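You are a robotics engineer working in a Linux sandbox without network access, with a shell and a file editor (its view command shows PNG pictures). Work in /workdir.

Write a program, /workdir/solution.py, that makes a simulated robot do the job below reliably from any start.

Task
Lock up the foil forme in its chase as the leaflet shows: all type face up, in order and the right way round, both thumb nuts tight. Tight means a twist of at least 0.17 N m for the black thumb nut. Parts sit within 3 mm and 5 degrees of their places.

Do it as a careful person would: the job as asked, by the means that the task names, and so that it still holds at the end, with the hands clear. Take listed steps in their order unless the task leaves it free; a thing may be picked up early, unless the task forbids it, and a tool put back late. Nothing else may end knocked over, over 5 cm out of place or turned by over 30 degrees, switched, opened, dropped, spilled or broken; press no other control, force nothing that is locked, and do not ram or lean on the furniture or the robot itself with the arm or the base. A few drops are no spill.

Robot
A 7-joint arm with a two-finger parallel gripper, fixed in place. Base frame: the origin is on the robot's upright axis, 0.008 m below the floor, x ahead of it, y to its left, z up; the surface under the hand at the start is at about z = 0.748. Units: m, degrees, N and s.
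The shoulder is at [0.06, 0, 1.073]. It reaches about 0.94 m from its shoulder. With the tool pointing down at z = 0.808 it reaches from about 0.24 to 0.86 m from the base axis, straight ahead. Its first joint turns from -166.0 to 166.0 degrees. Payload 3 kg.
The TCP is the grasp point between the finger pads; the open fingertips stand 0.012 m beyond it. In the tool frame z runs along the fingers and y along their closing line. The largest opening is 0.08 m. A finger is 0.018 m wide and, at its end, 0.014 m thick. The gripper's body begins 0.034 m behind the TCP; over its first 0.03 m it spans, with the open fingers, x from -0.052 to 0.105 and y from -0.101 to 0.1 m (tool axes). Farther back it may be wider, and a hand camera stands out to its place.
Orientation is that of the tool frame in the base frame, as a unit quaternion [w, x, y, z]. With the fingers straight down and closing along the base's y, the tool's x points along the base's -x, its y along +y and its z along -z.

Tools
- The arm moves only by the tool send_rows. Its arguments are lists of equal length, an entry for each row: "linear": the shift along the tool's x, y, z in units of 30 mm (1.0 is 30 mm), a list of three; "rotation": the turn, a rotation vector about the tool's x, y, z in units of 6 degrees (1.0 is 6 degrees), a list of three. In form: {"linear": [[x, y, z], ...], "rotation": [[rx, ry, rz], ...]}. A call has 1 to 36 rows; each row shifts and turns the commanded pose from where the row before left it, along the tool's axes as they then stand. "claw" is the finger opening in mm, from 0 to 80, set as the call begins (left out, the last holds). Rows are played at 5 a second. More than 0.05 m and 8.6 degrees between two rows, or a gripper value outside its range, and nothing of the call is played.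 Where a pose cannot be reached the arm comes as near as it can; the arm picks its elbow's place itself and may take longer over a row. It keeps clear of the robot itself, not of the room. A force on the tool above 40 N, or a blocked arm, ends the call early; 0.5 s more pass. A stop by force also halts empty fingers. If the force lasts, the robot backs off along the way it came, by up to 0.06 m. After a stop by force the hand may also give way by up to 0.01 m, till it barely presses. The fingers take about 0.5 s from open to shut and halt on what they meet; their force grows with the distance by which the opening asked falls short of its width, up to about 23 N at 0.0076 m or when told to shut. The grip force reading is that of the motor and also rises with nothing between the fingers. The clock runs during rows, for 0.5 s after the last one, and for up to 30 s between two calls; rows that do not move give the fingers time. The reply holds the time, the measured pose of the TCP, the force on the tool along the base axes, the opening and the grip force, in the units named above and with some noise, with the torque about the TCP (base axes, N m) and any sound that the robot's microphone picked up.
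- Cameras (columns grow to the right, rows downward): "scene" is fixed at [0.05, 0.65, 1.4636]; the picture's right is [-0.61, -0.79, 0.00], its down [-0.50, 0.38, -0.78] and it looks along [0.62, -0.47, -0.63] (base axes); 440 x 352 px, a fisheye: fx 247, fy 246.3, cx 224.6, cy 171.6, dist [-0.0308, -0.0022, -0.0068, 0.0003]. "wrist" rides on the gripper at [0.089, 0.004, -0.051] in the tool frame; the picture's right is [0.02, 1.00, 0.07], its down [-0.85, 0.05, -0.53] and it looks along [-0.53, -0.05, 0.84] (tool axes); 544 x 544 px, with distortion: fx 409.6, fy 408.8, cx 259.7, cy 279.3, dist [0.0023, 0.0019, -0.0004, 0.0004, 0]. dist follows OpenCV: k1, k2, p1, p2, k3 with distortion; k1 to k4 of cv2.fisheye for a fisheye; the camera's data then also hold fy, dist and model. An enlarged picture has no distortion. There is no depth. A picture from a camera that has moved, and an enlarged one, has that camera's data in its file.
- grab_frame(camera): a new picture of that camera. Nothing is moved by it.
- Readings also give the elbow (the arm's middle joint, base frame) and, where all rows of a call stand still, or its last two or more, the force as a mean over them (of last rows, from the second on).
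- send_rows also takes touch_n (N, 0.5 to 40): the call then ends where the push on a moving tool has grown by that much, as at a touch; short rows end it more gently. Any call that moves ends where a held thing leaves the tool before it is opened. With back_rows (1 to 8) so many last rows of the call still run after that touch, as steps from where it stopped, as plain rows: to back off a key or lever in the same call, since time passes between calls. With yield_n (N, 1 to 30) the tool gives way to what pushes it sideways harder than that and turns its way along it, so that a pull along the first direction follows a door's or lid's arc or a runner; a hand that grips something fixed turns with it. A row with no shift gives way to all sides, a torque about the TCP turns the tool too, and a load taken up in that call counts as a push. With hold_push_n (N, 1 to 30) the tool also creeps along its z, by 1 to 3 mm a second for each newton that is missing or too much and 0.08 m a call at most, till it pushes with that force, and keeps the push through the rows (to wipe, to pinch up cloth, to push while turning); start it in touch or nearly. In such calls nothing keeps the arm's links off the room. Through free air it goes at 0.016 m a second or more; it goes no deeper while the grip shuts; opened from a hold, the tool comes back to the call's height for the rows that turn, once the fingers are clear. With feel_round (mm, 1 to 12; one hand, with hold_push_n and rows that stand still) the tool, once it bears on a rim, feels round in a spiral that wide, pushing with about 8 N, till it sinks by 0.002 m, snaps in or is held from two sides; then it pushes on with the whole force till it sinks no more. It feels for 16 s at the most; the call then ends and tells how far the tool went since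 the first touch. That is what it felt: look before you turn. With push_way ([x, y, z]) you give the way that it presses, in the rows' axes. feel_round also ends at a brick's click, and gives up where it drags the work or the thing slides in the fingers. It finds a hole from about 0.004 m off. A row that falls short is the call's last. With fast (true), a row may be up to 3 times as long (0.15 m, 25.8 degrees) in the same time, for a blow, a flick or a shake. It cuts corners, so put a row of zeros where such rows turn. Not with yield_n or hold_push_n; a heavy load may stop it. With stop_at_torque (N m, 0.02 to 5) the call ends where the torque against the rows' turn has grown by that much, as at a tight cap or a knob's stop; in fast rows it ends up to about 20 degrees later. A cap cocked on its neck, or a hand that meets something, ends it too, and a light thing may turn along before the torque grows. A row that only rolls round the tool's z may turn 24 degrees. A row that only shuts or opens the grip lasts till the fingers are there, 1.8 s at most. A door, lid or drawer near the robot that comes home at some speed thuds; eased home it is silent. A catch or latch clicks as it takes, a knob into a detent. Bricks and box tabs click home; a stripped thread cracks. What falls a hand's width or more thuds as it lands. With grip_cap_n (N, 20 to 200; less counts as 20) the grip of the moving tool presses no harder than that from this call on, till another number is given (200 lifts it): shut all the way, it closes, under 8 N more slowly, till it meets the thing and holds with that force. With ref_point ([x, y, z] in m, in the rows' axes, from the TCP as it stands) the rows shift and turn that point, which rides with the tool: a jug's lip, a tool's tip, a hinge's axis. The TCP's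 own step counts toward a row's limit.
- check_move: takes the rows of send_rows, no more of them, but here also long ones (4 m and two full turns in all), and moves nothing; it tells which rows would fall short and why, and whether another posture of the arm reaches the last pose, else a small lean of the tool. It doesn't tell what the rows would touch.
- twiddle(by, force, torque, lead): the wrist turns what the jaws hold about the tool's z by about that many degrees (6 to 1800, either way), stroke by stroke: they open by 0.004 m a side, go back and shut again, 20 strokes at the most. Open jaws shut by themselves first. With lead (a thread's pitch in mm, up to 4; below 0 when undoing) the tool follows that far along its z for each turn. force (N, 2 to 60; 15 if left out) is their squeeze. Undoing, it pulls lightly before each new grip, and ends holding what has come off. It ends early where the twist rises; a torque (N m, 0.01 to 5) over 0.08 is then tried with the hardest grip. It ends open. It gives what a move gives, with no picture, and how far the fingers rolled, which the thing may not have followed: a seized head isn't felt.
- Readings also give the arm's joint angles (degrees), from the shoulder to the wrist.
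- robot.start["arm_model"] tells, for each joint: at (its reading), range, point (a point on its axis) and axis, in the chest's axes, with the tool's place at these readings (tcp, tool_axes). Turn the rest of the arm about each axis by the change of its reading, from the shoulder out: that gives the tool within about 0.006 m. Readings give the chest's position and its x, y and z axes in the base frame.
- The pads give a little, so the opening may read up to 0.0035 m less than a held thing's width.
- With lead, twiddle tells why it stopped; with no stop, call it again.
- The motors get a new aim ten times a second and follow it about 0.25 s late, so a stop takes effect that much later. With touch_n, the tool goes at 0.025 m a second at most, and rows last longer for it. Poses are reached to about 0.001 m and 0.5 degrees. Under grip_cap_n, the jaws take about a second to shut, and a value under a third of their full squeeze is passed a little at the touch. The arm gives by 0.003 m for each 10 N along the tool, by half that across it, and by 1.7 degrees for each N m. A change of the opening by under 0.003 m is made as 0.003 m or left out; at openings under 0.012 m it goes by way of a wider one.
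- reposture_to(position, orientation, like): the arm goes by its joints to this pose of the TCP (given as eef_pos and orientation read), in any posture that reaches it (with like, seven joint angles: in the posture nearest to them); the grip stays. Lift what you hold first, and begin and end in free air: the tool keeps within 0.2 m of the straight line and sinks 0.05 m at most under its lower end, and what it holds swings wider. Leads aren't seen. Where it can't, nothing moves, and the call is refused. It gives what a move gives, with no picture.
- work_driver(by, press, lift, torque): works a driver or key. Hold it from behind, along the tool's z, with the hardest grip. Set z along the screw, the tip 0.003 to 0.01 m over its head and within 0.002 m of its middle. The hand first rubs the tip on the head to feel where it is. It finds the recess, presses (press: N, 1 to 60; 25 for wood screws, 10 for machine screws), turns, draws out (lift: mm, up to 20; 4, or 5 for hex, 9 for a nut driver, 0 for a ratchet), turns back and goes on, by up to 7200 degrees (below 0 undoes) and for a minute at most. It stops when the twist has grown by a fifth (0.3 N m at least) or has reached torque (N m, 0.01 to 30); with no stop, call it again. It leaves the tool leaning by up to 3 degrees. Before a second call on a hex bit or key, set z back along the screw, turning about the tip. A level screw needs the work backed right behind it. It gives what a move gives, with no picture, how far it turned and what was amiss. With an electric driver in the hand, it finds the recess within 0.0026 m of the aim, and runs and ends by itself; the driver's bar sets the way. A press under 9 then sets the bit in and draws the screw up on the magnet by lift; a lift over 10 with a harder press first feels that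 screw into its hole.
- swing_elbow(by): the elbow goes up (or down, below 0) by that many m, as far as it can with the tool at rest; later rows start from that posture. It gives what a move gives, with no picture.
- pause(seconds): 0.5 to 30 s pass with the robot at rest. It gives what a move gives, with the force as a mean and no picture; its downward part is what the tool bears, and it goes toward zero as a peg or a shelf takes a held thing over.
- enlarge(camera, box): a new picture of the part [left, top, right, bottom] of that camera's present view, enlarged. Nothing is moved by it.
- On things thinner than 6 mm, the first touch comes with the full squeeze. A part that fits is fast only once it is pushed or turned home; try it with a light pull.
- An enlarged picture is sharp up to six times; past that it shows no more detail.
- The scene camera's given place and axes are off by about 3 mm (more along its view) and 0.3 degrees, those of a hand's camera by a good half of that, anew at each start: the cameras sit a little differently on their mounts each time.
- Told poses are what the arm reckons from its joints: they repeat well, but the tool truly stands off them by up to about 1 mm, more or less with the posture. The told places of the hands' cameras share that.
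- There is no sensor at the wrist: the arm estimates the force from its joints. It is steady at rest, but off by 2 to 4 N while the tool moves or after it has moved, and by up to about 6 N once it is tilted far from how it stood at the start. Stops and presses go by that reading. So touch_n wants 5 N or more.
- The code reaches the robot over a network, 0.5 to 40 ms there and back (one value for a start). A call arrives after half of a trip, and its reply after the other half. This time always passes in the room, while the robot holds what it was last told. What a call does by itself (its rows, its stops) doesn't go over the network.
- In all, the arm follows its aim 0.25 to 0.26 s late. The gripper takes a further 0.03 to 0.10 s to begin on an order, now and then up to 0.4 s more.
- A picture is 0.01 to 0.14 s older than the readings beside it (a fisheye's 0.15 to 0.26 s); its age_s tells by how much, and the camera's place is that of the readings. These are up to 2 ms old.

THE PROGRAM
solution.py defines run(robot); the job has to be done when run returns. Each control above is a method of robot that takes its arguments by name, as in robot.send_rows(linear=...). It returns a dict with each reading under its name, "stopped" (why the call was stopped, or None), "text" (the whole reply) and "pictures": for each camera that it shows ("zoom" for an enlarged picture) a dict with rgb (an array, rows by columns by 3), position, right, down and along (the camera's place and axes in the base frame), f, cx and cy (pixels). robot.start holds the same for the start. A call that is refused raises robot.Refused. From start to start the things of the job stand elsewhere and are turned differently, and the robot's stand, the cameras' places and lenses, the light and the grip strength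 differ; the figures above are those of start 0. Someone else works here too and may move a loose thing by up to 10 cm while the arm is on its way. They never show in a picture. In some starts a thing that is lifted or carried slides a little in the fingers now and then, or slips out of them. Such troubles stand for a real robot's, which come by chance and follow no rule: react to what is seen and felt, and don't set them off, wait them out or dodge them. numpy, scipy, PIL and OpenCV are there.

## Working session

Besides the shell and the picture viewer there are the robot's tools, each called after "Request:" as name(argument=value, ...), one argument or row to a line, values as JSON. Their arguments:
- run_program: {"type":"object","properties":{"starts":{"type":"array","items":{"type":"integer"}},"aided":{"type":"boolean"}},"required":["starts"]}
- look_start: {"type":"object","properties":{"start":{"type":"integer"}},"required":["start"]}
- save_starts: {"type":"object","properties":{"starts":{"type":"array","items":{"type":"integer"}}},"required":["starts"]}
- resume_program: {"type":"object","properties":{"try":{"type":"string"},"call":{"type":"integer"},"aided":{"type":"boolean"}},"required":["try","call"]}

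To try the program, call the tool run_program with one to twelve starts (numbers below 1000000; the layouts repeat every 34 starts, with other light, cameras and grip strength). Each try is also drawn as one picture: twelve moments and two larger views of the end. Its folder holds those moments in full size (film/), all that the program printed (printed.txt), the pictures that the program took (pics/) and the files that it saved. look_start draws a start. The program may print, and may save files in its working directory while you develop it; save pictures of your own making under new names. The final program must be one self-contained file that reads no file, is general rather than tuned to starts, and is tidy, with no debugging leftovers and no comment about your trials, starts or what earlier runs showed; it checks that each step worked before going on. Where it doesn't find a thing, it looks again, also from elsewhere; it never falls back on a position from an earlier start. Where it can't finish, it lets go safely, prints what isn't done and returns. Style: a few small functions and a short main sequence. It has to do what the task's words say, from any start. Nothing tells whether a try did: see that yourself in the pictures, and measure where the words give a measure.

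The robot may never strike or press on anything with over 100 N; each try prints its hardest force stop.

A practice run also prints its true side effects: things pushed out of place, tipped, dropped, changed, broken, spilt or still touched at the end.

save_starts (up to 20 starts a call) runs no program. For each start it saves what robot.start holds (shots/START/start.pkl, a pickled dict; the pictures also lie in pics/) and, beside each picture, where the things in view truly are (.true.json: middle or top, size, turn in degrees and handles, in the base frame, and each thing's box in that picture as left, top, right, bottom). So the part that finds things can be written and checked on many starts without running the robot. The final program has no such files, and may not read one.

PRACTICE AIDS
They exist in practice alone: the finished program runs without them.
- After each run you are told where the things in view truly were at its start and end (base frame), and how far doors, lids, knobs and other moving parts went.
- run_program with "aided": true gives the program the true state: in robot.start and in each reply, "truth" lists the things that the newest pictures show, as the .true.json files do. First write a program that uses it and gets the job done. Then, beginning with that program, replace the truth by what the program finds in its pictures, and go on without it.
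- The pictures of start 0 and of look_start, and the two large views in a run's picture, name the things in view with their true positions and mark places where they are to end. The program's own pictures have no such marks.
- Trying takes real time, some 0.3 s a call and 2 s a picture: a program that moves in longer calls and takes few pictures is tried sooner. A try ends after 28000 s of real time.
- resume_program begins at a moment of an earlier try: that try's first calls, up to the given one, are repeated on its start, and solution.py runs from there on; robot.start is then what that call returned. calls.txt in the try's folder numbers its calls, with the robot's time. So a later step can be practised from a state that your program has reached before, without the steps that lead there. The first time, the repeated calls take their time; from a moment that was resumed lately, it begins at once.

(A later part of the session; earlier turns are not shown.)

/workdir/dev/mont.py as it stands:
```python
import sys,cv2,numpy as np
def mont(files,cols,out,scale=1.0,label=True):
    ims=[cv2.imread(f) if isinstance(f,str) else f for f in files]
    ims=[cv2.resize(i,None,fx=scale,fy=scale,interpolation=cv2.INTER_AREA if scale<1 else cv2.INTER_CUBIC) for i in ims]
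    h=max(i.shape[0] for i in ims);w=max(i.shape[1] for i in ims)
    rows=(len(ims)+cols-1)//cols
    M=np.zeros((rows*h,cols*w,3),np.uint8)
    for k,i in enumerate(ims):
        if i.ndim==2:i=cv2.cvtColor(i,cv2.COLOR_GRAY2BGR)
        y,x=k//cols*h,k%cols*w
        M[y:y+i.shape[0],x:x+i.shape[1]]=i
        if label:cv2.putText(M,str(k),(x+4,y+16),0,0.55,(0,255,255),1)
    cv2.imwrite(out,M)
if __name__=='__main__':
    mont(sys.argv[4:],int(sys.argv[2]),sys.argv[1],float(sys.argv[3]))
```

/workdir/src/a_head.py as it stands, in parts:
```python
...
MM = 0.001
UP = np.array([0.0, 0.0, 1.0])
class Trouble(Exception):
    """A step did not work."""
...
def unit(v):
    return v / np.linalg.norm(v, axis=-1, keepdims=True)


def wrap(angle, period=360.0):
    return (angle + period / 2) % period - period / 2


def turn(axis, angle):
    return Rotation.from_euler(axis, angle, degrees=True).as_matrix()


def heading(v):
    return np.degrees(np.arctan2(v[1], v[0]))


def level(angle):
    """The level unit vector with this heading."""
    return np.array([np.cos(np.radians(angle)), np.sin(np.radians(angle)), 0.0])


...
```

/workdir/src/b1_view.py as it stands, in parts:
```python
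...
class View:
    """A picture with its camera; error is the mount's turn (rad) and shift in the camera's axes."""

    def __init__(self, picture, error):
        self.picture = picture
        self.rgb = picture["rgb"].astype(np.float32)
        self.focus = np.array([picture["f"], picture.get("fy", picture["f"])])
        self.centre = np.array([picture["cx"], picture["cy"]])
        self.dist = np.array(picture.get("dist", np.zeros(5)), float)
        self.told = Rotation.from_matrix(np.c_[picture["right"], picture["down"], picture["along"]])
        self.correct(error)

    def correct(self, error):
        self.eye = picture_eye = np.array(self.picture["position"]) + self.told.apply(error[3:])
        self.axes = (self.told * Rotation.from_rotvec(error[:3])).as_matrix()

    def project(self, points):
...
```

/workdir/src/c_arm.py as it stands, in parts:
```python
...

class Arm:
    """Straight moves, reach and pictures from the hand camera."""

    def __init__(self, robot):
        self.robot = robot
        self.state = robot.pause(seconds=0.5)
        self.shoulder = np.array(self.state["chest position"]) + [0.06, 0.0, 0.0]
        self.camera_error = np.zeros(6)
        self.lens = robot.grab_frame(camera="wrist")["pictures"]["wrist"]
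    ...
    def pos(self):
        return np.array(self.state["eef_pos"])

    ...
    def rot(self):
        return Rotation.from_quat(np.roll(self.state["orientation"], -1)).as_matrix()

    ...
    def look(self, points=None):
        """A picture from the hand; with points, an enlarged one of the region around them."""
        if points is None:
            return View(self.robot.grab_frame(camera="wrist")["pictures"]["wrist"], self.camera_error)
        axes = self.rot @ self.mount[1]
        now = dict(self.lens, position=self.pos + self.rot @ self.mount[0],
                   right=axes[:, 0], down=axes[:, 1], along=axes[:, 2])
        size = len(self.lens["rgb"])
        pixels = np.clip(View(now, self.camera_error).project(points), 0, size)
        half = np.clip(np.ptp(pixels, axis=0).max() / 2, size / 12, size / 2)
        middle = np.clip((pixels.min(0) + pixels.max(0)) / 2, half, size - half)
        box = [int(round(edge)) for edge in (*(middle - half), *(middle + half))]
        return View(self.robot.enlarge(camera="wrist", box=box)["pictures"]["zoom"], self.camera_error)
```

```bash
cd /workdir; cat > src/a2_things.py <<'E'
# ---------------------------------------------------------------- the things

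# Length, width and height in mm. Faces of type and rules stand RELIEF above that.
SIZES = {"chase": (228, 204, 15), "red": (144, 18, 12), "green": (144, 24, 12), "reglet": (144, 12, 12),
         "rule": (144, 12, 21.5), "quoin": (60, 30, 12), "nut": (26, 26, 10),
         "peace": (36, 36, 21.5), "level": (36, 36, 21.5), "enter": (36, 36, 21.5), "exit": (36, 36, 21.5),
         "flower": (28, 30, 21.5), "seven": (22, 30, 21.5), "two": (22, 30, 21.5), "nought": (22, 30, 21.5),
         "finger": (24, 30, 60)}
RELIEF = 1.5 * MM
INSIDE = np.array([200.0, 176.0]) * MM
FLOOR = 6 * MM
STUDS = np.array([[-27.5, -72.6, 26.0], [84.7, 15.8, 26.0]]) * MM
BORES = {"quoin": 8 * MM, "nut": 7 * MM}


@dataclass(eq=False)
class Thing:
    """A block; pos is the middle of its underside."""
    kind: str
    pos: np.ndarray
    rot: np.ndarray
    score: float = 0.0

    @property
    def size(self):
        return np.array(SIZES[self.kind]) * MM

    @property
    def yaw(self):
        return heading(self.rot[:, 0])

    @property
    def top(self):
        return self.world(self.size * UP)

    def world(self, points):
        return self.pos + np.asarray(points) @ self.rot.T

    def local(self, points):
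        return (points - self.pos) @ self.rot

    def corners(self, margin=0.0):
        signs = np.array(list(itertools.product((-0.5, 0.5), (-0.5, 0.5), (0, 1))))
        return self.world(signs * (self.size + [2 * margin, 2 * margin, 0]))

    def slid(self, x, y, yaw, z=0.0):
        """The same thing shifted (mm) along its own axes and turned."""
        return replace(self, pos=self.world(np.array([x, y, z]) * MM), rot=self.rot @ turn("z", yaw))

    def hides(self, points, eye):
        """Which points lie behind this block, seen from eye."""
        start = self.local(eye)
        way = self.local(points) - start + 1e-12
        near, far = (self.size * [-0.5, -0.5, 0] - start) / way, (self.size * [0.5, 0.5, 1] - start) / way
        enter, leave = np.minimum(near, far).max(-1), np.maximum(near, far).min(-1)
        return (enter < leave) & (enter < 1.003) & (leave > 0)


E
python3 - <<'E'
s=open('src/b1_view.py').read()
s=s.replace("self.eye = picture_eye = ","self.eye = ")
s=s.replace("def __init__(self, picture, error):\n        self.picture = picture\n","def __init__(self, picture, error, fingers=()):\n        self.picture, self.fingers = picture, list(fingers)\n")
s=s.rstrip('\n')+'''

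    def sees(self, points, others=()):
        pixels = self.project(points)
        seen = np.all((pixels > 3) & (pixels < len(self.rgb) - 4), -1)
        for other in self.fingers + list(others):
            seen &= ~other.hides(points, self.eye)
        return seen

    def sample(self, pixels):
        pixels = pixels.astype(np.float32)
        return cv2.remap(self.rgb, pixels[..., 0], pixels[..., 1], cv2.INTER_CUBIC, borderMode=cv2.BORDER_REPLICATE)

    def pixel_size(self, point):
        return (point - self.eye) @ self.axes[:, 2] / self.focus[0]


def outline(thing, eye):
    """Points on the edges of a thing that show from eye, and the edges' directions there."""
    half, height, eye = thing.size[:2] / 2, thing.size[2], thing.local(eye)
    points, along = [], []

    def line(a, b):
        count = int(np.clip(np.linalg.norm(b - a) / (3 * MM), 8, 40))
        points.append(a + np.linspace(0, 1, count + 2)[1:-1, None] * (b - a))
        along.append(np.tile(unit(b - a), (count, 1)))

    def arc(radius, z, angles):
        points.append([radius * level(angle) + z * UP for angle in angles])
        along.append([level(angle + 90) for angle in angles])

    if thing.kind in BORES:
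        arc(BORES[thing.kind] / 2, height, np.arange(0, 360, 12))
    if thing.kind == "nut":
        angles = np.arange(0, 360, 3.7)
        facing = np.array([level(angle) @ eye > half[0] for angle in angles])
        arc(half[0], height, angles[~facing])
        if facing.any():
            arc(half[0], 0.0, angles[facing])
    else:
        for axis, sign in itertools.product((0, 1), (-1, 1)):
            out, side = sign * np.eye(3)[axis], np.eye(3)[1 - axis]
            facing = eye @ out > half[axis]
            rims = [(half, 0.0 if facing else height)]
            if thing.kind == "chase":
                rims.append((INSIDE / 2, height if eye @ out > INSIDE[axis] / 2 else FLOOR))
            elif facing:
                rims.append((half, height))
                for end in (-side, side):
                    if eye @ end < half[1 - axis]:
                        foot = out * half[axis] + end * half[1 - axis]
                        line(foot, foot + height * UP)
            for reach, z in rims:
                middle = out * reach[axis] + z * UP
                line(middle - side * reach[1 - axis], middle + side * reach[1 - axis])
    return np.vstack(points), np.vstack(along)


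def edge_profiles(view, thing, span, others=()):
    """The colour gradient across each visible edge point of a thing, up to span to either side."""
    points, along = outline(thing, view.eye)
    seen = view.sees(thing.world(points), others)
    if seen.sum() < 12:
        raise Trouble(f"the {thing.kind} is out of sight")
    points, along = points[seen], along[seen]
    pixels = view.project(thing.world(points))
    tangents = unit(view.project(thing.world(points + along * 0.1 * MM)) - pixels)
    normals = tangents[:, ::-1] * [-1, 1]
    offsets = np.arange(-(reach := int(max(span / view.pixel_size(thing.pos), 2)) + 2), reach + 0.1, 0.5)
    across = pixels[:, None] + offsets[:, None] * normals[:, None]
    colours = np.mean([view.sample(across + shift * tangents[:, None]) for shift in (-3, -1.5, 0, 1.5, 3)], 0)
    slope = 2 * ndimage.gaussian_filter1d(colours, 1.6, axis=1, order=1, mode="nearest")
    slope += slope - slope.mean(-1, keepdims=True)
    light = ndimage.gaussian_filter1d(colours.mean(-1), 8, axis=1, mode="nearest")
    return points, pixels, normals, offsets, np.linalg.norm(slope, axis=-1), np.maximum(light, 0) + 20


def edge_marks(view, thing, span, others=()):
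    """Pairs model points with the nearest strong edges; gives a function for their weighted misses."""
    points, pixels, normals, offsets, slope, light = edge_profiles(view, thing, span, others)
    peaks = (slope[:, 1:-1] >= slope[:, :-2]) & (slope[:, 1:-1] > slope[:, 2:])
    merit = (slope / light * np.exp(-(offsets / offsets[-1]) ** 2))[:, 1:-1] * peaks
    rows, best = np.arange(len(points)), merit.argmax(1) + 1
    before, at, after = (slope[rows, best + k] for k in (-1, 0, 1))
    shift = offsets[best] + np.clip(0.25 * (after - before) / (2 * at - before - after + 1e-6), -0.5, 0.5)
    found = pixels + shift[:, None] * normals
    weight = np.clip(merit.max(1) / 0.08, 0, 1)
    return lambda moved: ((view.project(moved.world(points)) - found) * normals).sum(1), weight


def fit(views, thing, spans=(2.5, 1.2, 0.6), others=(), moved=Thing.slid, unknowns=3):
    """Moves a thing onto the edges in the pictures; its score is the share of its edges that were met."""
    for span in spans:
        marks = [edge_marks(view, thing, span * MM, others) for view in views]
        grain = max(0.2 * span * MM / views[0].pixel_size(thing.pos), 0.4)

        def misses(change):
            return np.concatenate([miss(moved(thing, *change)) * weight for miss, weight in marks] + [0.05 * change])

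        thing = moved(thing, *least_squares(misses, np.zeros(unknowns), loss="cauchy", f_scale=grain).x)
    thing.score = np.mean(np.concatenate([(np.abs(miss(thing)) < 3 * grain) * weight for miss, weight in marks]))
    return thing


'''
open('src/b1_view.py','w').write(s)
s=open('src/c_arm.py').read()
s=s.replace('''class Arm:''','''def finger_blocks(pos, rot, gap):
    return [Thing("finger", pos + rot @ [0.0, side * (gap / 2 + 0.014), -0.046], rot) for side in (-1, 1)]


class Arm:''')
s=s.replace('''        if points is None:
            return View(self.robot.grab_frame(camera="wrist")["pictures"]["wrist"], self.camera_error)''','''        fingers = finger_blocks(self.pos, self.rot, self.gap)
        if points is None:
            return View(self.robot.grab_frame(camera="wrist")["pictures"]["wrist"], self.camera_error, fingers)''')
s=s.replace('["zoom"], self.camera_error)','["zoom"], self.camera_error, fingers)')
open('src/c_arm.py','w').write(s)
E
cat > dev/lib.py <<'E'
import glob,pickle,sys,time,os
sys.path.insert(0,'/workdir/dev')
from mont import mont
for _f in sorted(glob.glob('/workdir/src/*.py')): exec(compile(open(_f).read(),_f,'exec'))
np.set_printoptions(precision=2,suppress=True,linewidth=170)
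STARTS=[0,1,2,3,4,5,6,7,8,9,10,11,13]
def load(s): return pickle.load(open(glob.glob(f'/workdir/runs/00[78]_start{s}/log.pkl')[0],'rb'))
def kind(n): return [k for k in ('chase','reglet','green','red','rule','quoin','nut','peace','level','enter','exit','flower','seven','two','nought','') if k in n][0]
def tthing(t): return Thing(kind(t['name']),np.array(t['centre'][:2]+[t['foot_top_z'][0]]),turn('z',t['yaw']))
def mk(l,err=np.zeros(6)): return View(l['pic'],err,finger_blocks(l['pos'],l['rot'],l['gap']))
def draw(v,things,sc=1,col=(0,255,0)):
    im=cv2.resize(v.picture['rgb'][...,::-1].copy(),None,fx=sc,fy=sc,interpolation=cv2.INTER_CUBIC)
    for t in things:
        p=t.world(outline(t,v.eye)[0]);p=p[v.sees(p)]
        for u in (v.project(p)+.5)*sc-.5: cv2.circle(im,tuple(int(x) for x in np.round(u*16)),12,col,-1,cv2.LINE_AA,4)
    return im
E
cat > dev/cal.py <<'E'
exec(open('/workdir/dev/lib.py').read())
out={}
for s in STARTS:
    T,L=load(s);tr=tthing(T[0]);V=[mk(l) for l in L if l['tag'] in('calib','chase')]
    touch=[l for l in L if l['tag']=='touch'][0]
    ch=tr;err=np.zeros(6);ex=np.zeros(4)
    for span in(5,2.5,1.2,1):
        M=[edge_marks(v,ch,span*MM) for v in V]
        class W:
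            def __init__(s,t,e):s.t=t;s.e=e
            def world(s,p):
                p=p.copy();top=p[:,2]>.012;fl=(p[:,2]>.003)&~top;inner=(abs(p[:,0])<.1001)&(abs(p[:,1])<.0881)
                p[top,2]+=s.e[0]*MM;p[fl,2]+=s.e[1]*MM;p[inner,:2]+=np.sign(p[inner,:2])*s.e[2]*MM;p[~inner,:2]+=np.sign(p[~inner,:2])*s.e[3]*MM
                return s.t.world(p)
        def f(x):
            c=W(ch.slid(*x[6:10]),x[10:]);r=[]
            for v,(m,w) in zip(V,M): v.correct(x[:6]*MM);r.append(m(c)*w)
            return np.concatenate(r+[x[:6]*.1])
        R=least_squares(f,np.r_[err/MM,np.zeros(4),ex],loss='cauchy',f_scale=max(.4,span/3));f(R.x)
        err=R.x[:6]*MM;ch=ch.slid(*R.x[6:10]);ex=R.x[10:]
    print(s,len(V),'err',err/MM,'d',(ch.pos-tr.pos)/MM,'%.2f'%wrap(ch.yaw-tr.yaw),'ex',ex,'med %.2f'%np.median(abs(R.fun)),'touch-cam %.1f touch-true %.1f'%((touch['pos'][2]-ch.pos[2])/MM,(touch['pos'][2]-tr.pos[2])/MM))
    out[s]=(err,ch.pos,ch.rot)
pickle.dump(out,open('dev/cal.pkl','wb'))
E
time python3 dev/cal.py
```

```text
Traceback (most recent call last):
  File "/workdir/dev/cal.py", line 1, in <module>
    exec(open('/workdir/dev/lib.py').read())
    ~~~~^^^^^^^^^^^^^^^^^^^^^^^^^^^^^^^^^^^^
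  File "<string>", line 4, in <module>
  File "/workdir/src/a2_things.py", line 9, in <module>
    RELIEF = 1.5 * MM
                   ^^
NameError: name 'MM' is not defined

real	0m0.103s
user	0m0.157s
sys	0m0.016s
```

```bash
cd /workdir; mv src/a_head.py src/a1_head.py; time python3 dev/cal.py
```

```text
0 7 err [-1.03 -1.72  2.79 -1.6  -1.14 -2.63] d [-0.09 -0.01  0.55] -0.28 ex [ 1.25  1.32 -0.06 -0.33] med 0.14 touch-cam 19.0 touch-true 19.6
1 7 err [-1.19  0.07 -2.78  0.27 -2.09  3.92] d [ 0.08 -0.84  1.07] -0.10 ex [ 0.91  1.14 -0.05 -0.1 ] med 0.15 touch-cam 18.9 touch-true 20.0
2 7 err [-0.06 -0.04  1.88  0.02 -1.36 -0.36] d [0.79 1.08 0.65] 0.17 ex [ 2.41  2.28 -0.3  -0.51] med 0.20 touch-cam 20.0 touch-true 20.6
3 7 err [-1.34  2.69 -1.82  0.29 -0.36 -0.27] d [-0.49  0.75  1.  ] -0.45 ex [ 1.85  2.12 -0.05 -0.25] med 0.14 touch-cam 19.4 touch-true 20.4
4 7 err [-1.51 -1.25 -0.9   2.77  0.89 -3.25] d [-0.45  0.66  0.82] 0.41 ex [ 2.28  2.44 -0.25 -0.33] med 0.13 touch-cam 19.2 touch-true 20.0
5 7 err [ 1.97  1.23 -0.98 -0.13 -2.99 -2.45] d [-0.28 -0.96 -0.22] 0.33 ex [ 2.4   2.2   0.13 -0.1 ] med 0.20 touch-cam 20.4 touch-true 20.2
6 7 err [-0.71 -4.18  3.09 -0.14 -1.87  0.84] d [ 0.12 -0.22 -0.1 ] 0.01 ex [ 2.31  2.16  0.04 -0.23] med 0.14 touch-cam 20.7 touch-true 20.6
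7 7 err [-1.98  0.19  0.61  1.66 -1.59  1.27] d [-0.12  0.67  1.07] -0.15 ex [ 2.29  2.65 -0.05 -0.06] med 0.14 touch-cam 19.9 touch-true 21.0
8 6 err [-2.26  1.6  -4.77  1.08 -0.44 -0.1 ] d [ 0.37 -0.4   0.87] -0.08 ex [ 1.7   1.78 -0.17 -0.25] med 0.10 touch-cam 19.9 touch-true 20.8
9 7 err [ 0.36  3.34  1.98 -0.37 -0.27 -0.17] d [ 0.6   0.31 -0.4 ] -0.33 ex [ 2.67  2.71 -0.16 -0.22] med 0.14 touch-cam 20.2 touch-true 19.8
10 7 err [-1.26  4.31  1.64  0.85 -1.01 -0.84] d [-0.86 -0.08  1.13] 0.42 ex [ 1.4   1.46  0.22 -0.02] med 0.18 touch-cam 19.0 touch-true 20.1
11 7 err [ 1.25  0.53  0.71  2.79 -1.57 -0.36] d [ 1.11 -0.15  0.52] 0.07 ex [ 1.81  1.88 -0.05 -0.24] med 0.14 touch-cam 19.7 touch-true 20.2
13 6 err [-2.77 -1.71  2.57  2.11  0.64 -0.41] d [-0.14  0.58  1.17] -0.17 ex [ 0.85  1.45 -0.19 -0.24] med 0.17 touch-cam 19.2 touch-true 20.4
real	0m5.279s
user	0m10.189s
sys	0m0.136s
```

```bash
cd /workdir; sed -i 's/(228, 204, 15)/(228, 204, 17)/; s/FLOOR = 6/FLOOR = 8/' src/a2_things.py; python3 dev/cal.py | cut -c1-200 | sed 's/err.*\] d/d/'
cat > dev/meas.py <<'E'
exec(open('/workdir/dev/lib.py').read())
cal=pickle.load(open('dev/cal.pkl','rb'))
ims=[];res={};faces={}
def ortho(v,t,z,w,h,px):
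    X,Y=np.meshgrid((np.arange(int(round(w/px)))+.5)*px-w/2,h/2-(np.arange(int(round(h/px)))+.5)*px)
    return v.sample(v.project(t.world(np.stack([X,Y,0*X+z],-1)*MM)))
st={}
for s in STARTS:
    T,L=load(s);err,cp,cr=cal[s];ch=Thing('chase',cp,cr)
    for l in L:
        if l['tag'] in('calib','chase'):
            v=mk(l,err)
            for i in(0,1):
                for z in(24,26,28):
                    st.setdefault((i,z),[]).append(ortho(v,ch.slid(*STUDS[i,:2]/MM,0),z,16,16,.08))
        if not l['tag'].startswith('near'):continue
        v=mk(l,err);t=min((tthing(t) for t in T),key=lambda t:np.linalg.norm((t.pos-l['pos'])[:2]));t.pos[2]=cp[2]
        try: f=fit([v],t)
        except Trouble: continue
        m,w=edge_marks(v,f,2*MM)
        class W:
            def __init__(s,x):s.x=x
            def world(s,p): return f.slid(*s.x[:3]).world(p*(1+s.x[3:]*MM/f.size))
        x=least_squares(lambda x:np.r_[m(W(x))*w,x*.05],np.zeros(6),loss='cauchy').x
        res.setdefault(t.kind,[]).append(np.r_[x[3:],t.local(f.pos)[:2]/MM,wrap(f.yaw-t.yaw),f.score])
        faces.setdefault(t.kind,[]).append((v,f.slid(*x[:3]),x[5]))
for k,r in res.items():print(k,len(r),np.median(r,0),np.std(r,0),'min score %.2f'%np.min(np.array(r)[:,-1]))
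for k in('peace','two','flower','rule'):
    print(k,[(z,round(float(np.std(np.mean([(lambda o:o/o.mean())(ortho(v,f,z,*SIZES[k][:2],.2)[...,0]) for v,f,_ in faces[k]],0))),3)) for z in(21.5,22,22.5,23,23.5,24)])
mont([np.clip(np.mean(v,0)*1.5,0,255).astype(np.uint8) for v in st.values()],3,'v/m.png')
E
python3 dev/meas.py
```

```text
0 7 d [-0.09 -0.01  0.58] -0.28 ex [-0.78 -0.7  -0.07 -0.33] med 0.13 touch-cam 19.0 touch-true 19.6
1 7 d [ 0.08 -0.84  1.07] -0.10 ex [-1.09 -0.86 -0.04 -0.09] med 0.15 touch-cam 18.9 touch-true 20.0
2 7 d [0.8  1.08 0.65] 0.17 ex [ 0.42  0.28 -0.3  -0.51] med 0.20 touch-cam 19.9 touch-true 20.6
3 7 d [-0.49  0.75  0.98] -0.45 ex [-0.15  0.13 -0.05 -0.26] med 0.14 touch-cam 19.4 touch-true 20.4
4 7 d [-0.46  0.66  0.82] 0.41 ex [ 0.27  0.43 -0.24 -0.32] med 0.13 touch-cam 19.2 touch-true 20.0
5 7 d [-0.28 -0.96 -0.27] 0.32 ex [ 0.48  0.23  0.13 -0.13] med 0.19 touch-cam 20.5 touch-true 20.2
6 7 d [ 0.12 -0.21 -0.15] 0.01 ex [ 0.38  0.22 -0.01 -0.29] med 0.14 touch-cam 20.8 touch-true 20.6
7 7 d [-0.11  0.68  0.98] -0.13 ex [ 0.47  0.82 -0.1  -0.12] med 0.14 touch-cam 20.0 touch-true 21.0
8 6 d [ 0.37 -0.4   0.87] -0.08 ex [-0.31 -0.23 -0.17 -0.25] med 0.10 touch-cam 19.9 touch-true 20.8
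9 7 d [ 0.6   0.31 -0.54] -0.33 ex [ 0.87  0.89 -0.18 -0.26] med 0.13 touch-cam 20.3 touch-true 19.8
10 7 d [-0.85 -0.09  1.16] 0.43 ex [-0.63 -0.54  0.21 -0.01] med 0.17 touch-cam 18.9 touch-true 20.1
11 7 d [ 1.12 -0.15  0.53] 0.07 ex [-0.2  -0.11 -0.05 -0.24] med 0.14 touch-cam 19.7 touch-true 20.2
13 6 d [-0.14  0.58  1.21] -0.17 ex [-1.13 -0.53 -0.19 -0.23] med 0.17 touch-cam 19.2 touch-true 20.4
red 10 [-0.85 -0.18 -0.77  0.38 -0.27 -0.29  0.94] [0.85 0.11 0.66 0.41 1.07 0.25 0.07] min score 0.76
two 25 [-0.1  -0.14 -0.73 -0.03 -0.04 -0.05  0.95] [0.08 0.11 0.08 0.54 0.78 0.44 0.11] min score 0.68
level 12 [-0.16 -0.21 -0.74  0.15 -0.23 -0.06  0.85] [0.14 0.34 0.06 0.37 1.03 0.34 0.16] min score 0.54
enter 12 [-0.2  -0.17 -0.71 -0.03 -0.02 -0.13  0.89] [0.13 0.13 0.06 0.86 0.86 0.34 0.16] min score 0.57
reglet 10 [-0.67 -0.18 -0.74  0.05 -0.45 -0.2   0.89] [3.31 0.21 4.03 0.55 0.89 0.27 0.08] min score 0.68
rule 22 [-0.81 -1.37 -0.45  0.04 -0.39 -0.06  0.78] [4.85 0.65 5.09 0.75 0.68 0.29 0.15] min score 0.36
green 23 [-0.71 -0.2  -0.64 -0.02  0.24 -0.12  0.92] [3.07 0.56 3.51 0.62 0.71 0.32 0.04] min score 0.86
nought 13 [-0.11 -0.12 -0.7   0.02 -0.06 -0.    0.98] [0.09 0.09 0.07 0.64 0.68 0.43 0.12] min score 0.65
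flower 15 [-0.11 -0.14 -0.73  0.28  0.01  0.15  0.9 ] [0.11 0.11 0.06 0.51 0.73 0.29 0.12] min score 0.56
peace 12 [-0.13 -0.15 -0.75  0.08 -0.07 -0.03  0.9 ] [0.15 0.13 0.07 0.67 0.75 0.25 0.17] min score 0.53
exit 13 [-0.11 -0.17 -0.74 -0.24  0.06  0.01  0.89] [0.13 0.12 0.08 0.64 0.69 0.32 0.16] min score 0.57
seven 11 [-0.11 -0.14 -0.72 -0.03  0.43 -0.21  0.9 ] [0.07 0.09 0.08 0.84 0.66 0.28 0.09] min score 0.73
peace [(21.5, 0.555), (22, 0.572), (22.5, 0.586), (23, 0.59), (23.5, 0.565), (24, 0.533)]
two [(21.5, 0.573), (22, 0.589), (22.5, 0.6), (23, 0.603), (23.5, 0.574), (24, 0.537)]
flower [(21.5, 0.569), (22, 0.584), (22.5, 0.598), (23, 0.603), (23.5, 0.574), (24, 0.54)]
rule [(21.5, 0.2), (22, 0.275), (22.5, 0.356), (23, 0.423), (23.5, 0.47), (24, 0.489)]
```

View /workdir/v/m.png

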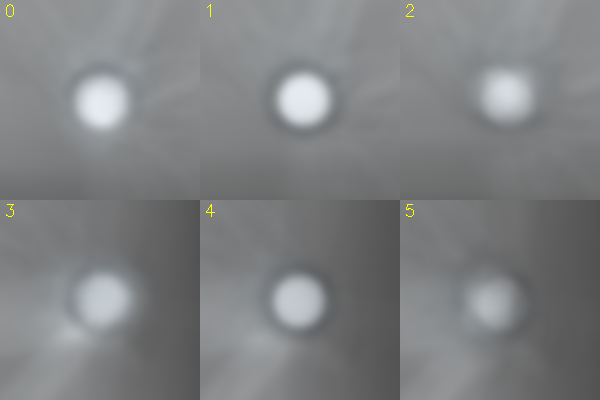

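```bash
cd /workdir; sed -i 's/-27.5, -72.6, 26.0/-27.2, -72.6, 26.0/; s/84.7, 15.8, 26.0/84.6, 15.7, 26.0/' src/a2_things.py
python3 - <<'E'
s=open('src/b1_view.py').read()
s=s.replace("arc(half[0], 0.0, angles[facing])","arc(half[0], foot, angles[facing])").replace("rims = [(half, 0.0 if facing else height)]","rims = [(half, foot if facing else height)]")
s=s.replace("""                        foot = out * half[axis] + end * half[1 - axis]
                        line(foot, foot + height * UP)""","""                        corner = out * half[axis] + end * half[1 - axis]
                        line(corner, corner + height * UP)""")
s=s.replace("    points, along = [], []\n\n    def line","    foot = 0.6 * MM\n    points, along = [], []\n\n    def line")
open('src/b1_view.py','w').write(s)
s=open('dev/cal.py').read()
s=s.replace("return np.concatenate(r+[x[:6]*.1])","return np.concatenate(r+[x[:6]*.1,np.repeat(x[10:12],50),np.repeat((c.t.pos[2]+.020-touch['pos'][2])/MM*.5,50)])")
open('dev/cal.py','w').write(s)
E
python3 dev/cal.py | sed 's/err.*\] d/d/' | head -5
cat >> dev/meas.py <<'E'
ims=[];G={}
for k in('peace','level','enter','exit','flower','seven','two','nought'):
    F=[(v,f) for v,f,_ in faces[k]]
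    o=np.median([(lambda o:o/np.percentile(o[...,0][80:320,110:290],92))(ortho(v,f,23,40,40,.1)) for v,f in F],0)
    m=(o[...,0]>.72).astype(np.uint8);w,h=SIZES[k][:2];b=np.zeros_like(m);b[200-h*5+10:200+h*5-10,200-w*5+10:200+w*5-10]=1
    cs=[cv2.approxPolyDP(c,2.2,True)[:,0] for c in cv2.findContours(m*b,cv2.RETR_LIST,cv2.CHAIN_APPROX_NONE)[0] if cv2.contourArea(c)>150]
    G[k]=[np.c_[c[:,0]-200,200-c[:,1]] for c in cs]
    im=np.clip(o*200,0,255).astype(np.uint8)[...,::-1].copy();cv2.polylines(im,cs,True,(255,0,0));ims.append(im);print(k,[len(c) for c in cs])
pickle.dump(G,open('dev/glyphs.pkl','wb'))
for v,f,_ in faces['rule'][:40]:
    e=f.local(v.eye)
    if abs(e[1])<.012: 
        o=ortho(v,f,23,150,16,.1);print(e, np.flatnonzero(np.diff((o[:,700:800,0].mean(1)>.72*o[:,700:800,0].max()).astype(int)))*.1-7.9, np.flatnonzero(np.diff(((o[45:55,:,0]-o[45:55,:,2]).mean(0)>40).astype(int)))*.1-74.9)
for v,f,_ in faces['rule'][:4]: ims.append(cv2.resize(draw(v,[f],3)[500:1100,500:1100],(400,400)))
mont(ims,4,'v/m.png')
E
python3 dev/meas.py
```

```text
0 7 d [-0.09 -0.01 -0.2 ] -0.28 ex [-0.    0.02 -0.05 -0.35] med 0.12 touch-cam 19.8 touch-true 19.6
1 7 d [ 0.07 -0.84  0.1 ] -0.10 ex [-0.04  0.04 -0.01 -0.14] med 0.13 touch-cam 19.9 touch-true 20.0
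2 7 d [0.79 1.09 0.71] 0.16 ex [ 0.07  0.07 -0.34 -0.47] med 0.19 touch-cam 19.9 touch-true 20.6
3 7 d [-0.49  0.75  0.69] -0.45 ex [-0.02  0.18  0.   -0.22] med 0.14 touch-cam 19.7 touch-true 20.4
4 7 d [-0.46  0.66  0.83] 0.40 ex [ 0.05  0.17 -0.21 -0.29] med 0.15 touch-cam 19.2 touch-true 20.0
red 10 [-0.66 -0.15 -0.3  -0.12  0.   -0.3   0.92] [2.45 0.31 3.02 0.54 0.93 0.25 0.04] min score 0.89
two 25 [-0.18 -0.23 -0.17  0.02 -0.09 -0.18  1.  ] [0.05 0.05 0.07 0.48 0.72 0.4  0.05] min score 0.86
level 12 [-0.24 -0.27 -0.21  0.14 -0.23 -0.11  0.9 ] [0.07 0.35 0.06 0.32 0.92 0.33 0.11] min score 0.59
enter 12 [-0.26 -0.26 -0.17  0.01 -0.03 -0.16  0.92] [0.06 0.06 0.06 0.77 0.79 0.34 0.07] min score 0.78
reglet 10 [-0.94 -0.2  -0.17  0.44 -0.38 -0.22  0.89] [3.4  0.22 4.22 0.54 0.79 0.28 0.08] min score 0.66
rule 22 [-1.13 -1.38  0.11  0.15 -0.35 -0.11  0.72] [4.21 0.5  4.5  0.82 0.61 0.3  0.14] min score 0.46
green 23 [-1.02 -0.24 -0.1   0.16  0.28 -0.12  0.9 ] [3.17 0.56 3.58 0.56 0.58 0.33 0.03] min score 0.86
nought 13 [-0.16 -0.23 -0.19 -0.15 -0.01  0.01  1.  ] [0.04 0.05 0.07 0.61 0.59 0.41 0.04] min score 0.87
flower 15 [-0.2  -0.18 -0.16  0.19 -0.05 -0.    1.  ] [0.05 0.06 0.07 0.43 0.6  0.26 0.05] min score 0.87
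peace 12 [-0.23 -0.22 -0.21 -0.15 -0.06 -0.04  0.94] [0.07 0.04 0.07 0.65 0.67 0.26 0.05] min score 0.87
exit 13 [-0.24 -0.25 -0.17 -0.13  0.09  0.04  0.96] [0.05 0.06 0.08 0.59 0.64 0.31 0.05] min score 0.84
seven 11 [-0.16 -0.22 -0.17 -0.13  0.32 -0.26  1.  ] [0.03 0.03 0.07 0.76 0.64 0.28 0.04] min score 0.89
peace [(21.5, 0.536), (22, 0.553), (22.5, 0.57), (23, 0.584), (23.5, 0.59), (24, 0.567)]
two [(21.5, 0.552), (22, 0.57), (22.5, 0.587), (23, 0.598), (23.5, 0.603), (24, 0.575)]
flower [(21.5, 0.554), (22, 0.566), (22.5, 0.581), (23, 0.595), (23.5, 0.602), (24, 0.576)]
rule [(21.5, 0.162), (22, 0.19), (22.5, 0.249), (23, 0.321), (23.5, 0.385), (24, 0.43)]
peace [7, 59]
level [9, 10, 30]
enter [30]
exit [45]
flower [14, 8, 12, 14, 15]
seven [18]
two [32]
nought [16, 20]
[0.09 0.01 0.19] [-3.4 -1.5  1.6  3.4] [-70.3  69.2]
[0.09 0.   0.19] [-3.4 -1.5  1.6  3.4] [-70.3  69.3]
[0.09 0.   0.18] [-2.6 -0.6  2.3  4.4] [-68.5 -58.4 -25.  -22.1 -20.1 -19.5 -15.4 -15. ]
[-0.09  0.    0.18] [-3.4 -1.3  1.6  3.7] [-69.9]
[-0.09  0.    0.18] [-2.3 -0.3  2.6  4.7] []
```

View /workdir/v/m.png

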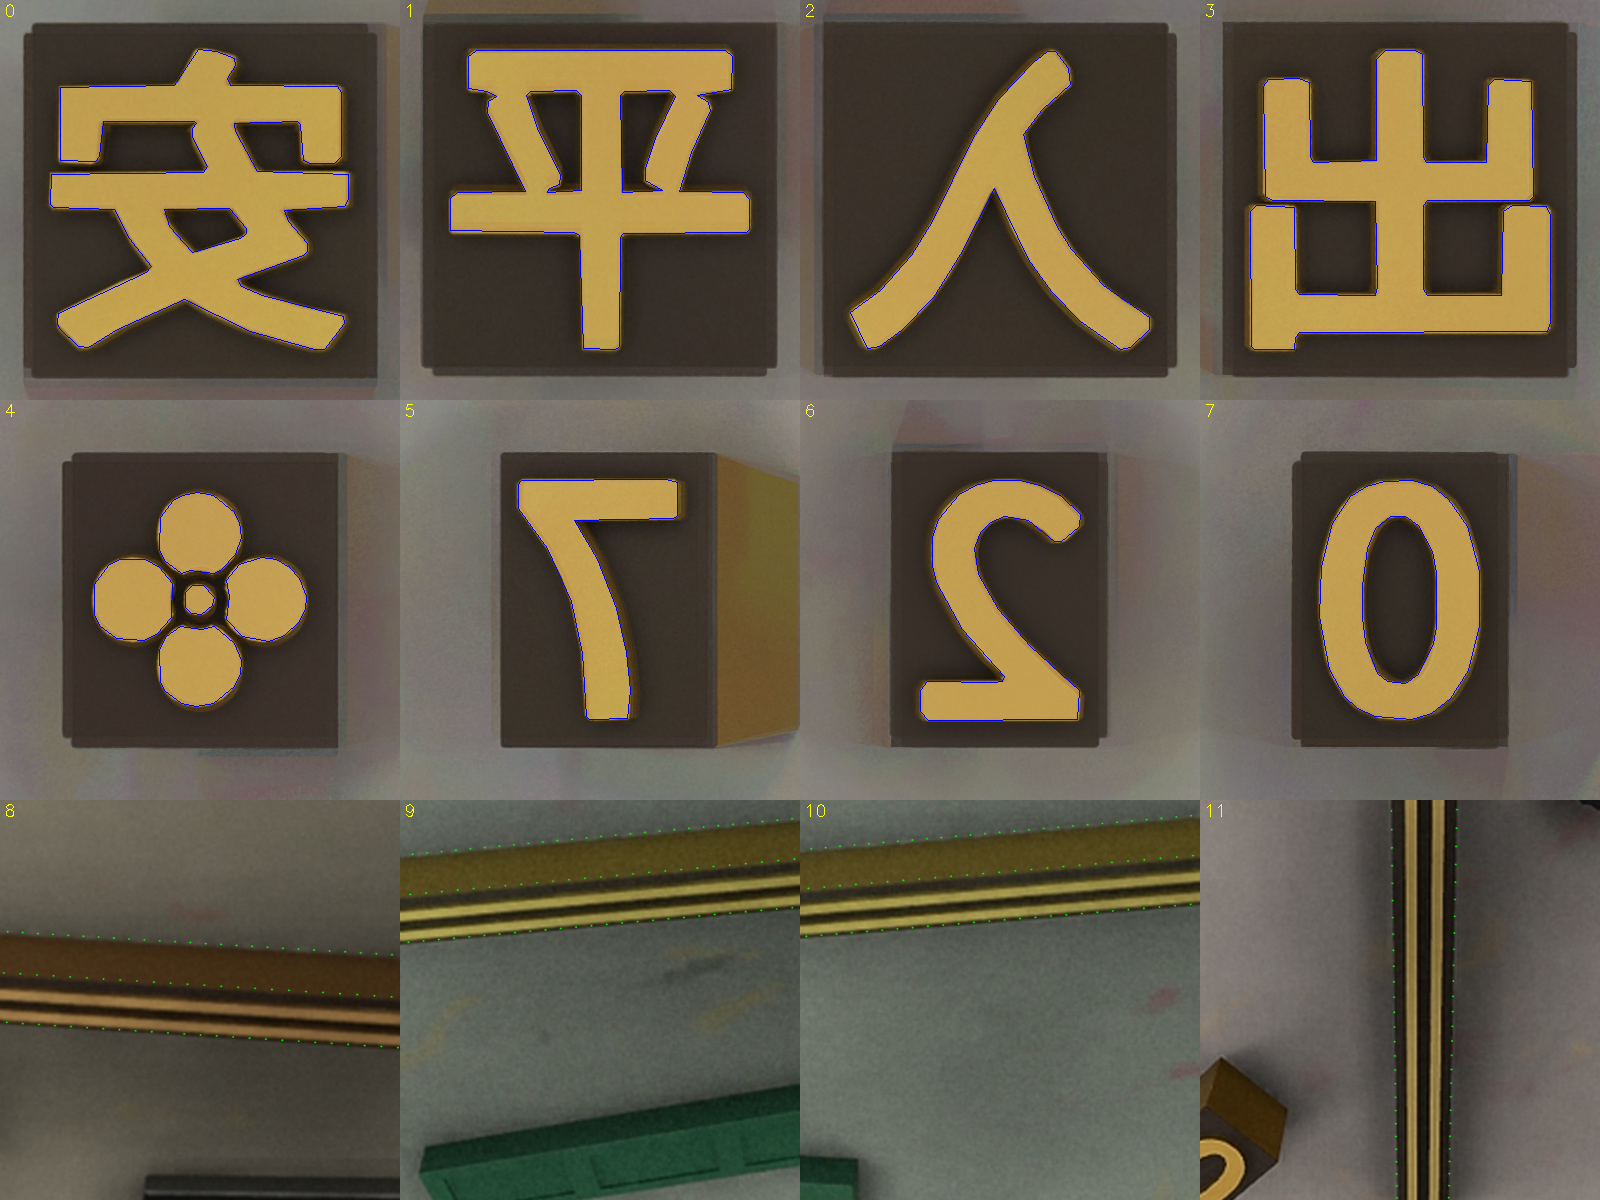

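```bash
cd /workdir; python3 - <<'E'
import pickle,textwrap,numpy as np,cv2
G=pickle.load(open('dev/glyphs.pkl','rb'))
G['rule']=[np.array([[-698,15],[-698,35],[698,35],[698,15]]),np.array([[-698,-35],[-698,-15],[698,-15],[698,-35]])]
out='# Outlines of the raised faces as they lie in the forme: x,y in 0.1 mm, the raised side to the left.\nFACE_OUTLINES = {\n'
for k,cs in G.items():
    parts=[]
    for c in cs:
        hole=any(o is not c and cv2.pointPolygonTest(o.astype(np.float32),tuple(map(float,c[0])),False)>0 for o in cs)
        if (cv2.contourArea(c.astype(np.float32),True)>0)==hole:c=c[::-1]
        parts.append(' '.join(f'{x},{y}' for x,y in c))
    lines=textwrap.wrap(' / '.join(parts),102)
    pad=' '*(len(k)+8)
    out+=f'    "{k}": '+('\n'+pad).join('"'+l+(' "' if i<len(lines)-1 else '"') for i,l in enumerate(lines))+',\n'
out+='''}
FACES = {kind: [np.array([pair.split(",") for pair in loop.split()], float) * 0.1 * MM for loop in text.split("/")]
         for kind, text in FACE_OUTLINES.items()}
'''
s=open('src/a2_things.py').read()
s=s.replace("\n\n@dataclass","\n"+out+"\n\n@dataclass",1).replace('21.5','21.3').replace('RELIEF = 1.5','RELIEF = 2')
open('src/a2_things.py','w').write(s)
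s=open('src/b1_view.py').read()
s=s.replace('''    return np.vstack(points), np.vstack(along)
''','''    plain = sum(map(len, points))
    for loop in FACES.get(thing.kind, []) if eye[2] > height else []:
        loop = np.c_[loop, np.full(len(loop), height + RELIEF)]
        for a, b in zip(loop, np.roll(loop, -1, 0)):
            line(a, b, 3 if thing.kind == "rule" else 1)
    points = np.vstack(points)
    return points, np.vstack(along), np.arange(len(points)) >= plain
''')
s=s.replace("def line(a, b):","def line(a, b, fewest=8):").replace("(3 * MM), 8, 40)","(3 * MM), fewest, 40)")
s=s.replace("that show from eye, and the edges' directions there.","that show from eye, the edges' directions, and which are of its face.")
s=s.replace("points, along = outline(thing, view.eye)","points, along, raised = outline(thing, view.eye)").replace("points, along = points[seen], along[seen]","points, along, raised = points[seen], along[seen], raised[seen]")
s=s.replace("    slope += slope - slope.mean(-1, keepdims=True)\n","    slope[raised] = np.minimum(slope[raised], 0.0)\n    slope += slope - slope.mean(-1, keepdims=True)\n")
open('src/b1_view.py','w').write(s)
E
cat > dev/meas2.py <<'E'
exec(open('/workdir/dev/lib.py').read())
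cal=pickle.load(open('dev/cal.pkl','rb'));res={};col={}
for s in STARTS:
    T,L=load(s);err,cp,cr=cal[s];ch=Thing('chase',cp,cr);TT=[tthing(t) for t in T];W=[]
    for t in TT:t.pos[2]=cp[2]
    def ring(t,v,m):
        p=np.vstack([np.linspace(a,b,12) for a,b in zip(t.corners(m)[[0,2,6,4]],t.corners(m)[[2,6,4,0]])]);p=p[v.sees(p,TT)]
        return np.median(v.sample(v.project(p)[None])[0],0) if len(p)>15 else None
    white=np.mean([ring(ch,mk(l,err),.02) for l in L if l['tag']=='calib'],0)
    for l in L:
        if l['tag']=='touch':continue
        v=mk(l,err)
        for t in TT[1:]:
            if v.sees(t.corners()).all() and (w:=ring(t,v,.02)) is not None:
                W.append(w/white);p=t.world(np.random.uniform(-.4,.4,(200,3))*t.size*[1,1,0]+t.size*UP);c=v.sample(v.project(p)[None])[0]/white
                m=c.mean(0);a,b=m[0]-(m[1]+m[2])/2,(m[1]-m[2])*.866
                col.setdefault(t.kind if t.size[0]>.1 else 'type',[]).append([heading((a,b)),np.hypot(a,b)/m.mean(),m.mean()/(w/white).mean(),c[:,0].std()/m[0]])
        if l['tag'].startswith('near') or l['tag']=='chase':
            t=min(TT,key=lambda t:np.linalg.norm((t.pos-l['pos'])[:2]))
            f=fit([v],t);d=(f.pos-t.pos-(cp-TT[0].pos))@l['rot']/MM
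            res.setdefault(t.kind,[]).append(np.r_[d[:2],wrap(f.yaw-t.yaw),f.score])
    W=np.array(W);print(s,white,'gain',np.percentile(W.mean(1),[0,100]),'R/G',np.percentile(W[:,0]/W[:,1],[0,100]),'B/G',np.percentile(W[:,2]/W[:,1],[0,100]))
for k,r in res.items():print(k,len(r),np.mean(r,0),np.std(r,0),'min score %.2f'%np.min(np.array(r)[:,-1]))
for k,r in col.items():print(k,'hue sat lum tex',*np.percentile(r,[0,2,50,98,100],axis=0).T)
E
python3 dev/meas2.py
```

```text
0 [120.83 116.17  94.38] gain [0.7  1.31] R/G [0.99 1.02] B/G [1.   1.08]
1 [104.38 110.31 101.85] gain [0.82 1.23] R/G [0.98 1.03] B/G [0.95 1.01]
2 [164.15 159.09 136.46] gain [0.68 1.16] R/G [0.99 1.04] B/G [0.98 1.12]
3 [134.23 130.29 123.34] gain [0.77 1.31] R/G [0.99 1.04] B/G [0.95 1.08]
4 [116.53 105.61  94.49] gain [0.84 1.21] R/G [0.96 1.02] B/G [0.96 1.02]
5 [151.95 152.15 153.86] gain [0.74 1.13] R/G [0.95 1.02] B/G [0.93 1.02]
6 [125.08 128.26 118.9 ] gain [0.69 1.29] R/G [0.98 1.12] B/G [0.95 1.03]
7 [106.61 103.37  95.76] gain [0.81 1.32] R/G [0.97 1.11] B/G [0.97 1.09]
8 [113.26 106.81  98.45] gain [0.77 1.25] R/G [0.93 1.01] B/G [0.97 1.09]
9 [153.7  141.68 132.13] gain [0.76 1.2 ] R/G [0.97 1.02] B/G [0.87 1.02]
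10 [125.54 118.26 113.79] gain [0.83 1.17] R/G [0.99 1.02] B/G [0.98 1.07]
11 [114.04 111.46 106.1 ] gain [0.78 1.26] R/G [0.93 1.  ] B/G [0.95 1.01]
13 [137.97 132.51 114.14] gain [0.9  1.22] R/G [0.98 1.02] B/G [0.98 1.06]
chase 26 [ 0.13  0.02 -0.02  0.98] [0.17 0.09 0.27 0.03] min score 0.88
red 10 [ 0.21 -0.1  -0.22  0.93] [0.67 0.6  0.25 0.04] min score 0.89
two 25 [ 0.23  0.23 -0.26  0.99] [0.56 0.64 0.37 0.03] min score 0.89
level 12 [0.28 0.22 0.01 0.99] [0.46 0.54 0.31 0.01] min score 0.97
enter 12 [ 0.32  0.24 -0.16  0.98] [0.62 0.48 0.32 0.03] min score 0.93
reglet 10 [ 0.14 -0.2  -0.15  0.88] [0.97 0.36 0.28 0.08] min score 0.66
rule 22 [ 0.3  -0.04 -0.1   0.9 ] [0.49 0.52 0.28 0.04] min score 0.85
green 23 [ 0.16  0.07 -0.07  0.92] [0.49 0.65 0.33 0.03] min score 0.86
nought 13 [ 0.25  0.1  -0.05  0.99] [0.36 0.57 0.38 0.01] min score 0.95
flower 15 [0.1  0.28 0.04 0.98] [0.37 0.56 0.23 0.02] min score 0.94
peace 12 [ 0.11  0.32 -0.13  0.98] [0.42 0.33 0.22 0.02] min score 0.95
exit 13 [ 0.21  0.28 -0.07  0.99] [0.42 0.56 0.29 0.02] min score 0.95
seven 11 [ 0.39  0.32 -0.26  0.98] [0.37 0.49 0.28 0.03] min score 0.92
red hue sat lum tex [-11.39 -11.27  -1.3    8.98   9.19] [0.75 0.81 1.08 1.38 1.44] [0.51 0.53 0.65 0.74 0.75] [0.02 0.02 0.04 0.12 0.13]
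type hue sat lum tex [24.95 30.41 43.64 55.99 60.62] [0.19 0.27 0.49 0.64 0.7 ] [0.41 0.47 0.72 1.07 1.27] [0.25 0.34 0.5  0.66 0.72]
reglet hue sat lum tex [ 6.26  8.18 24.81 34.99 35.27] [0.3  0.36 0.57 0.73 0.77] [0.64 0.64 0.78 0.97 0.99] [0.02 0.03 0.04 0.08 0.09]
rule hue sat lum tex [21.56 26.51 41.41 56.29 59.01] [0.18 0.32 0.48 0.71 0.74] [0.49 0.51 0.71 0.99 1.04] [0.09 0.12 0.34 0.63 0.67]
green hue sat lum tex [136.37 136.73 148.22 157.73 158.27] [0.33 0.35 0.49 0.7  0.73] [0.44 0.45 0.54 0.69 0.82] [0.03 0.04 0.08 0.21 0.23]
```

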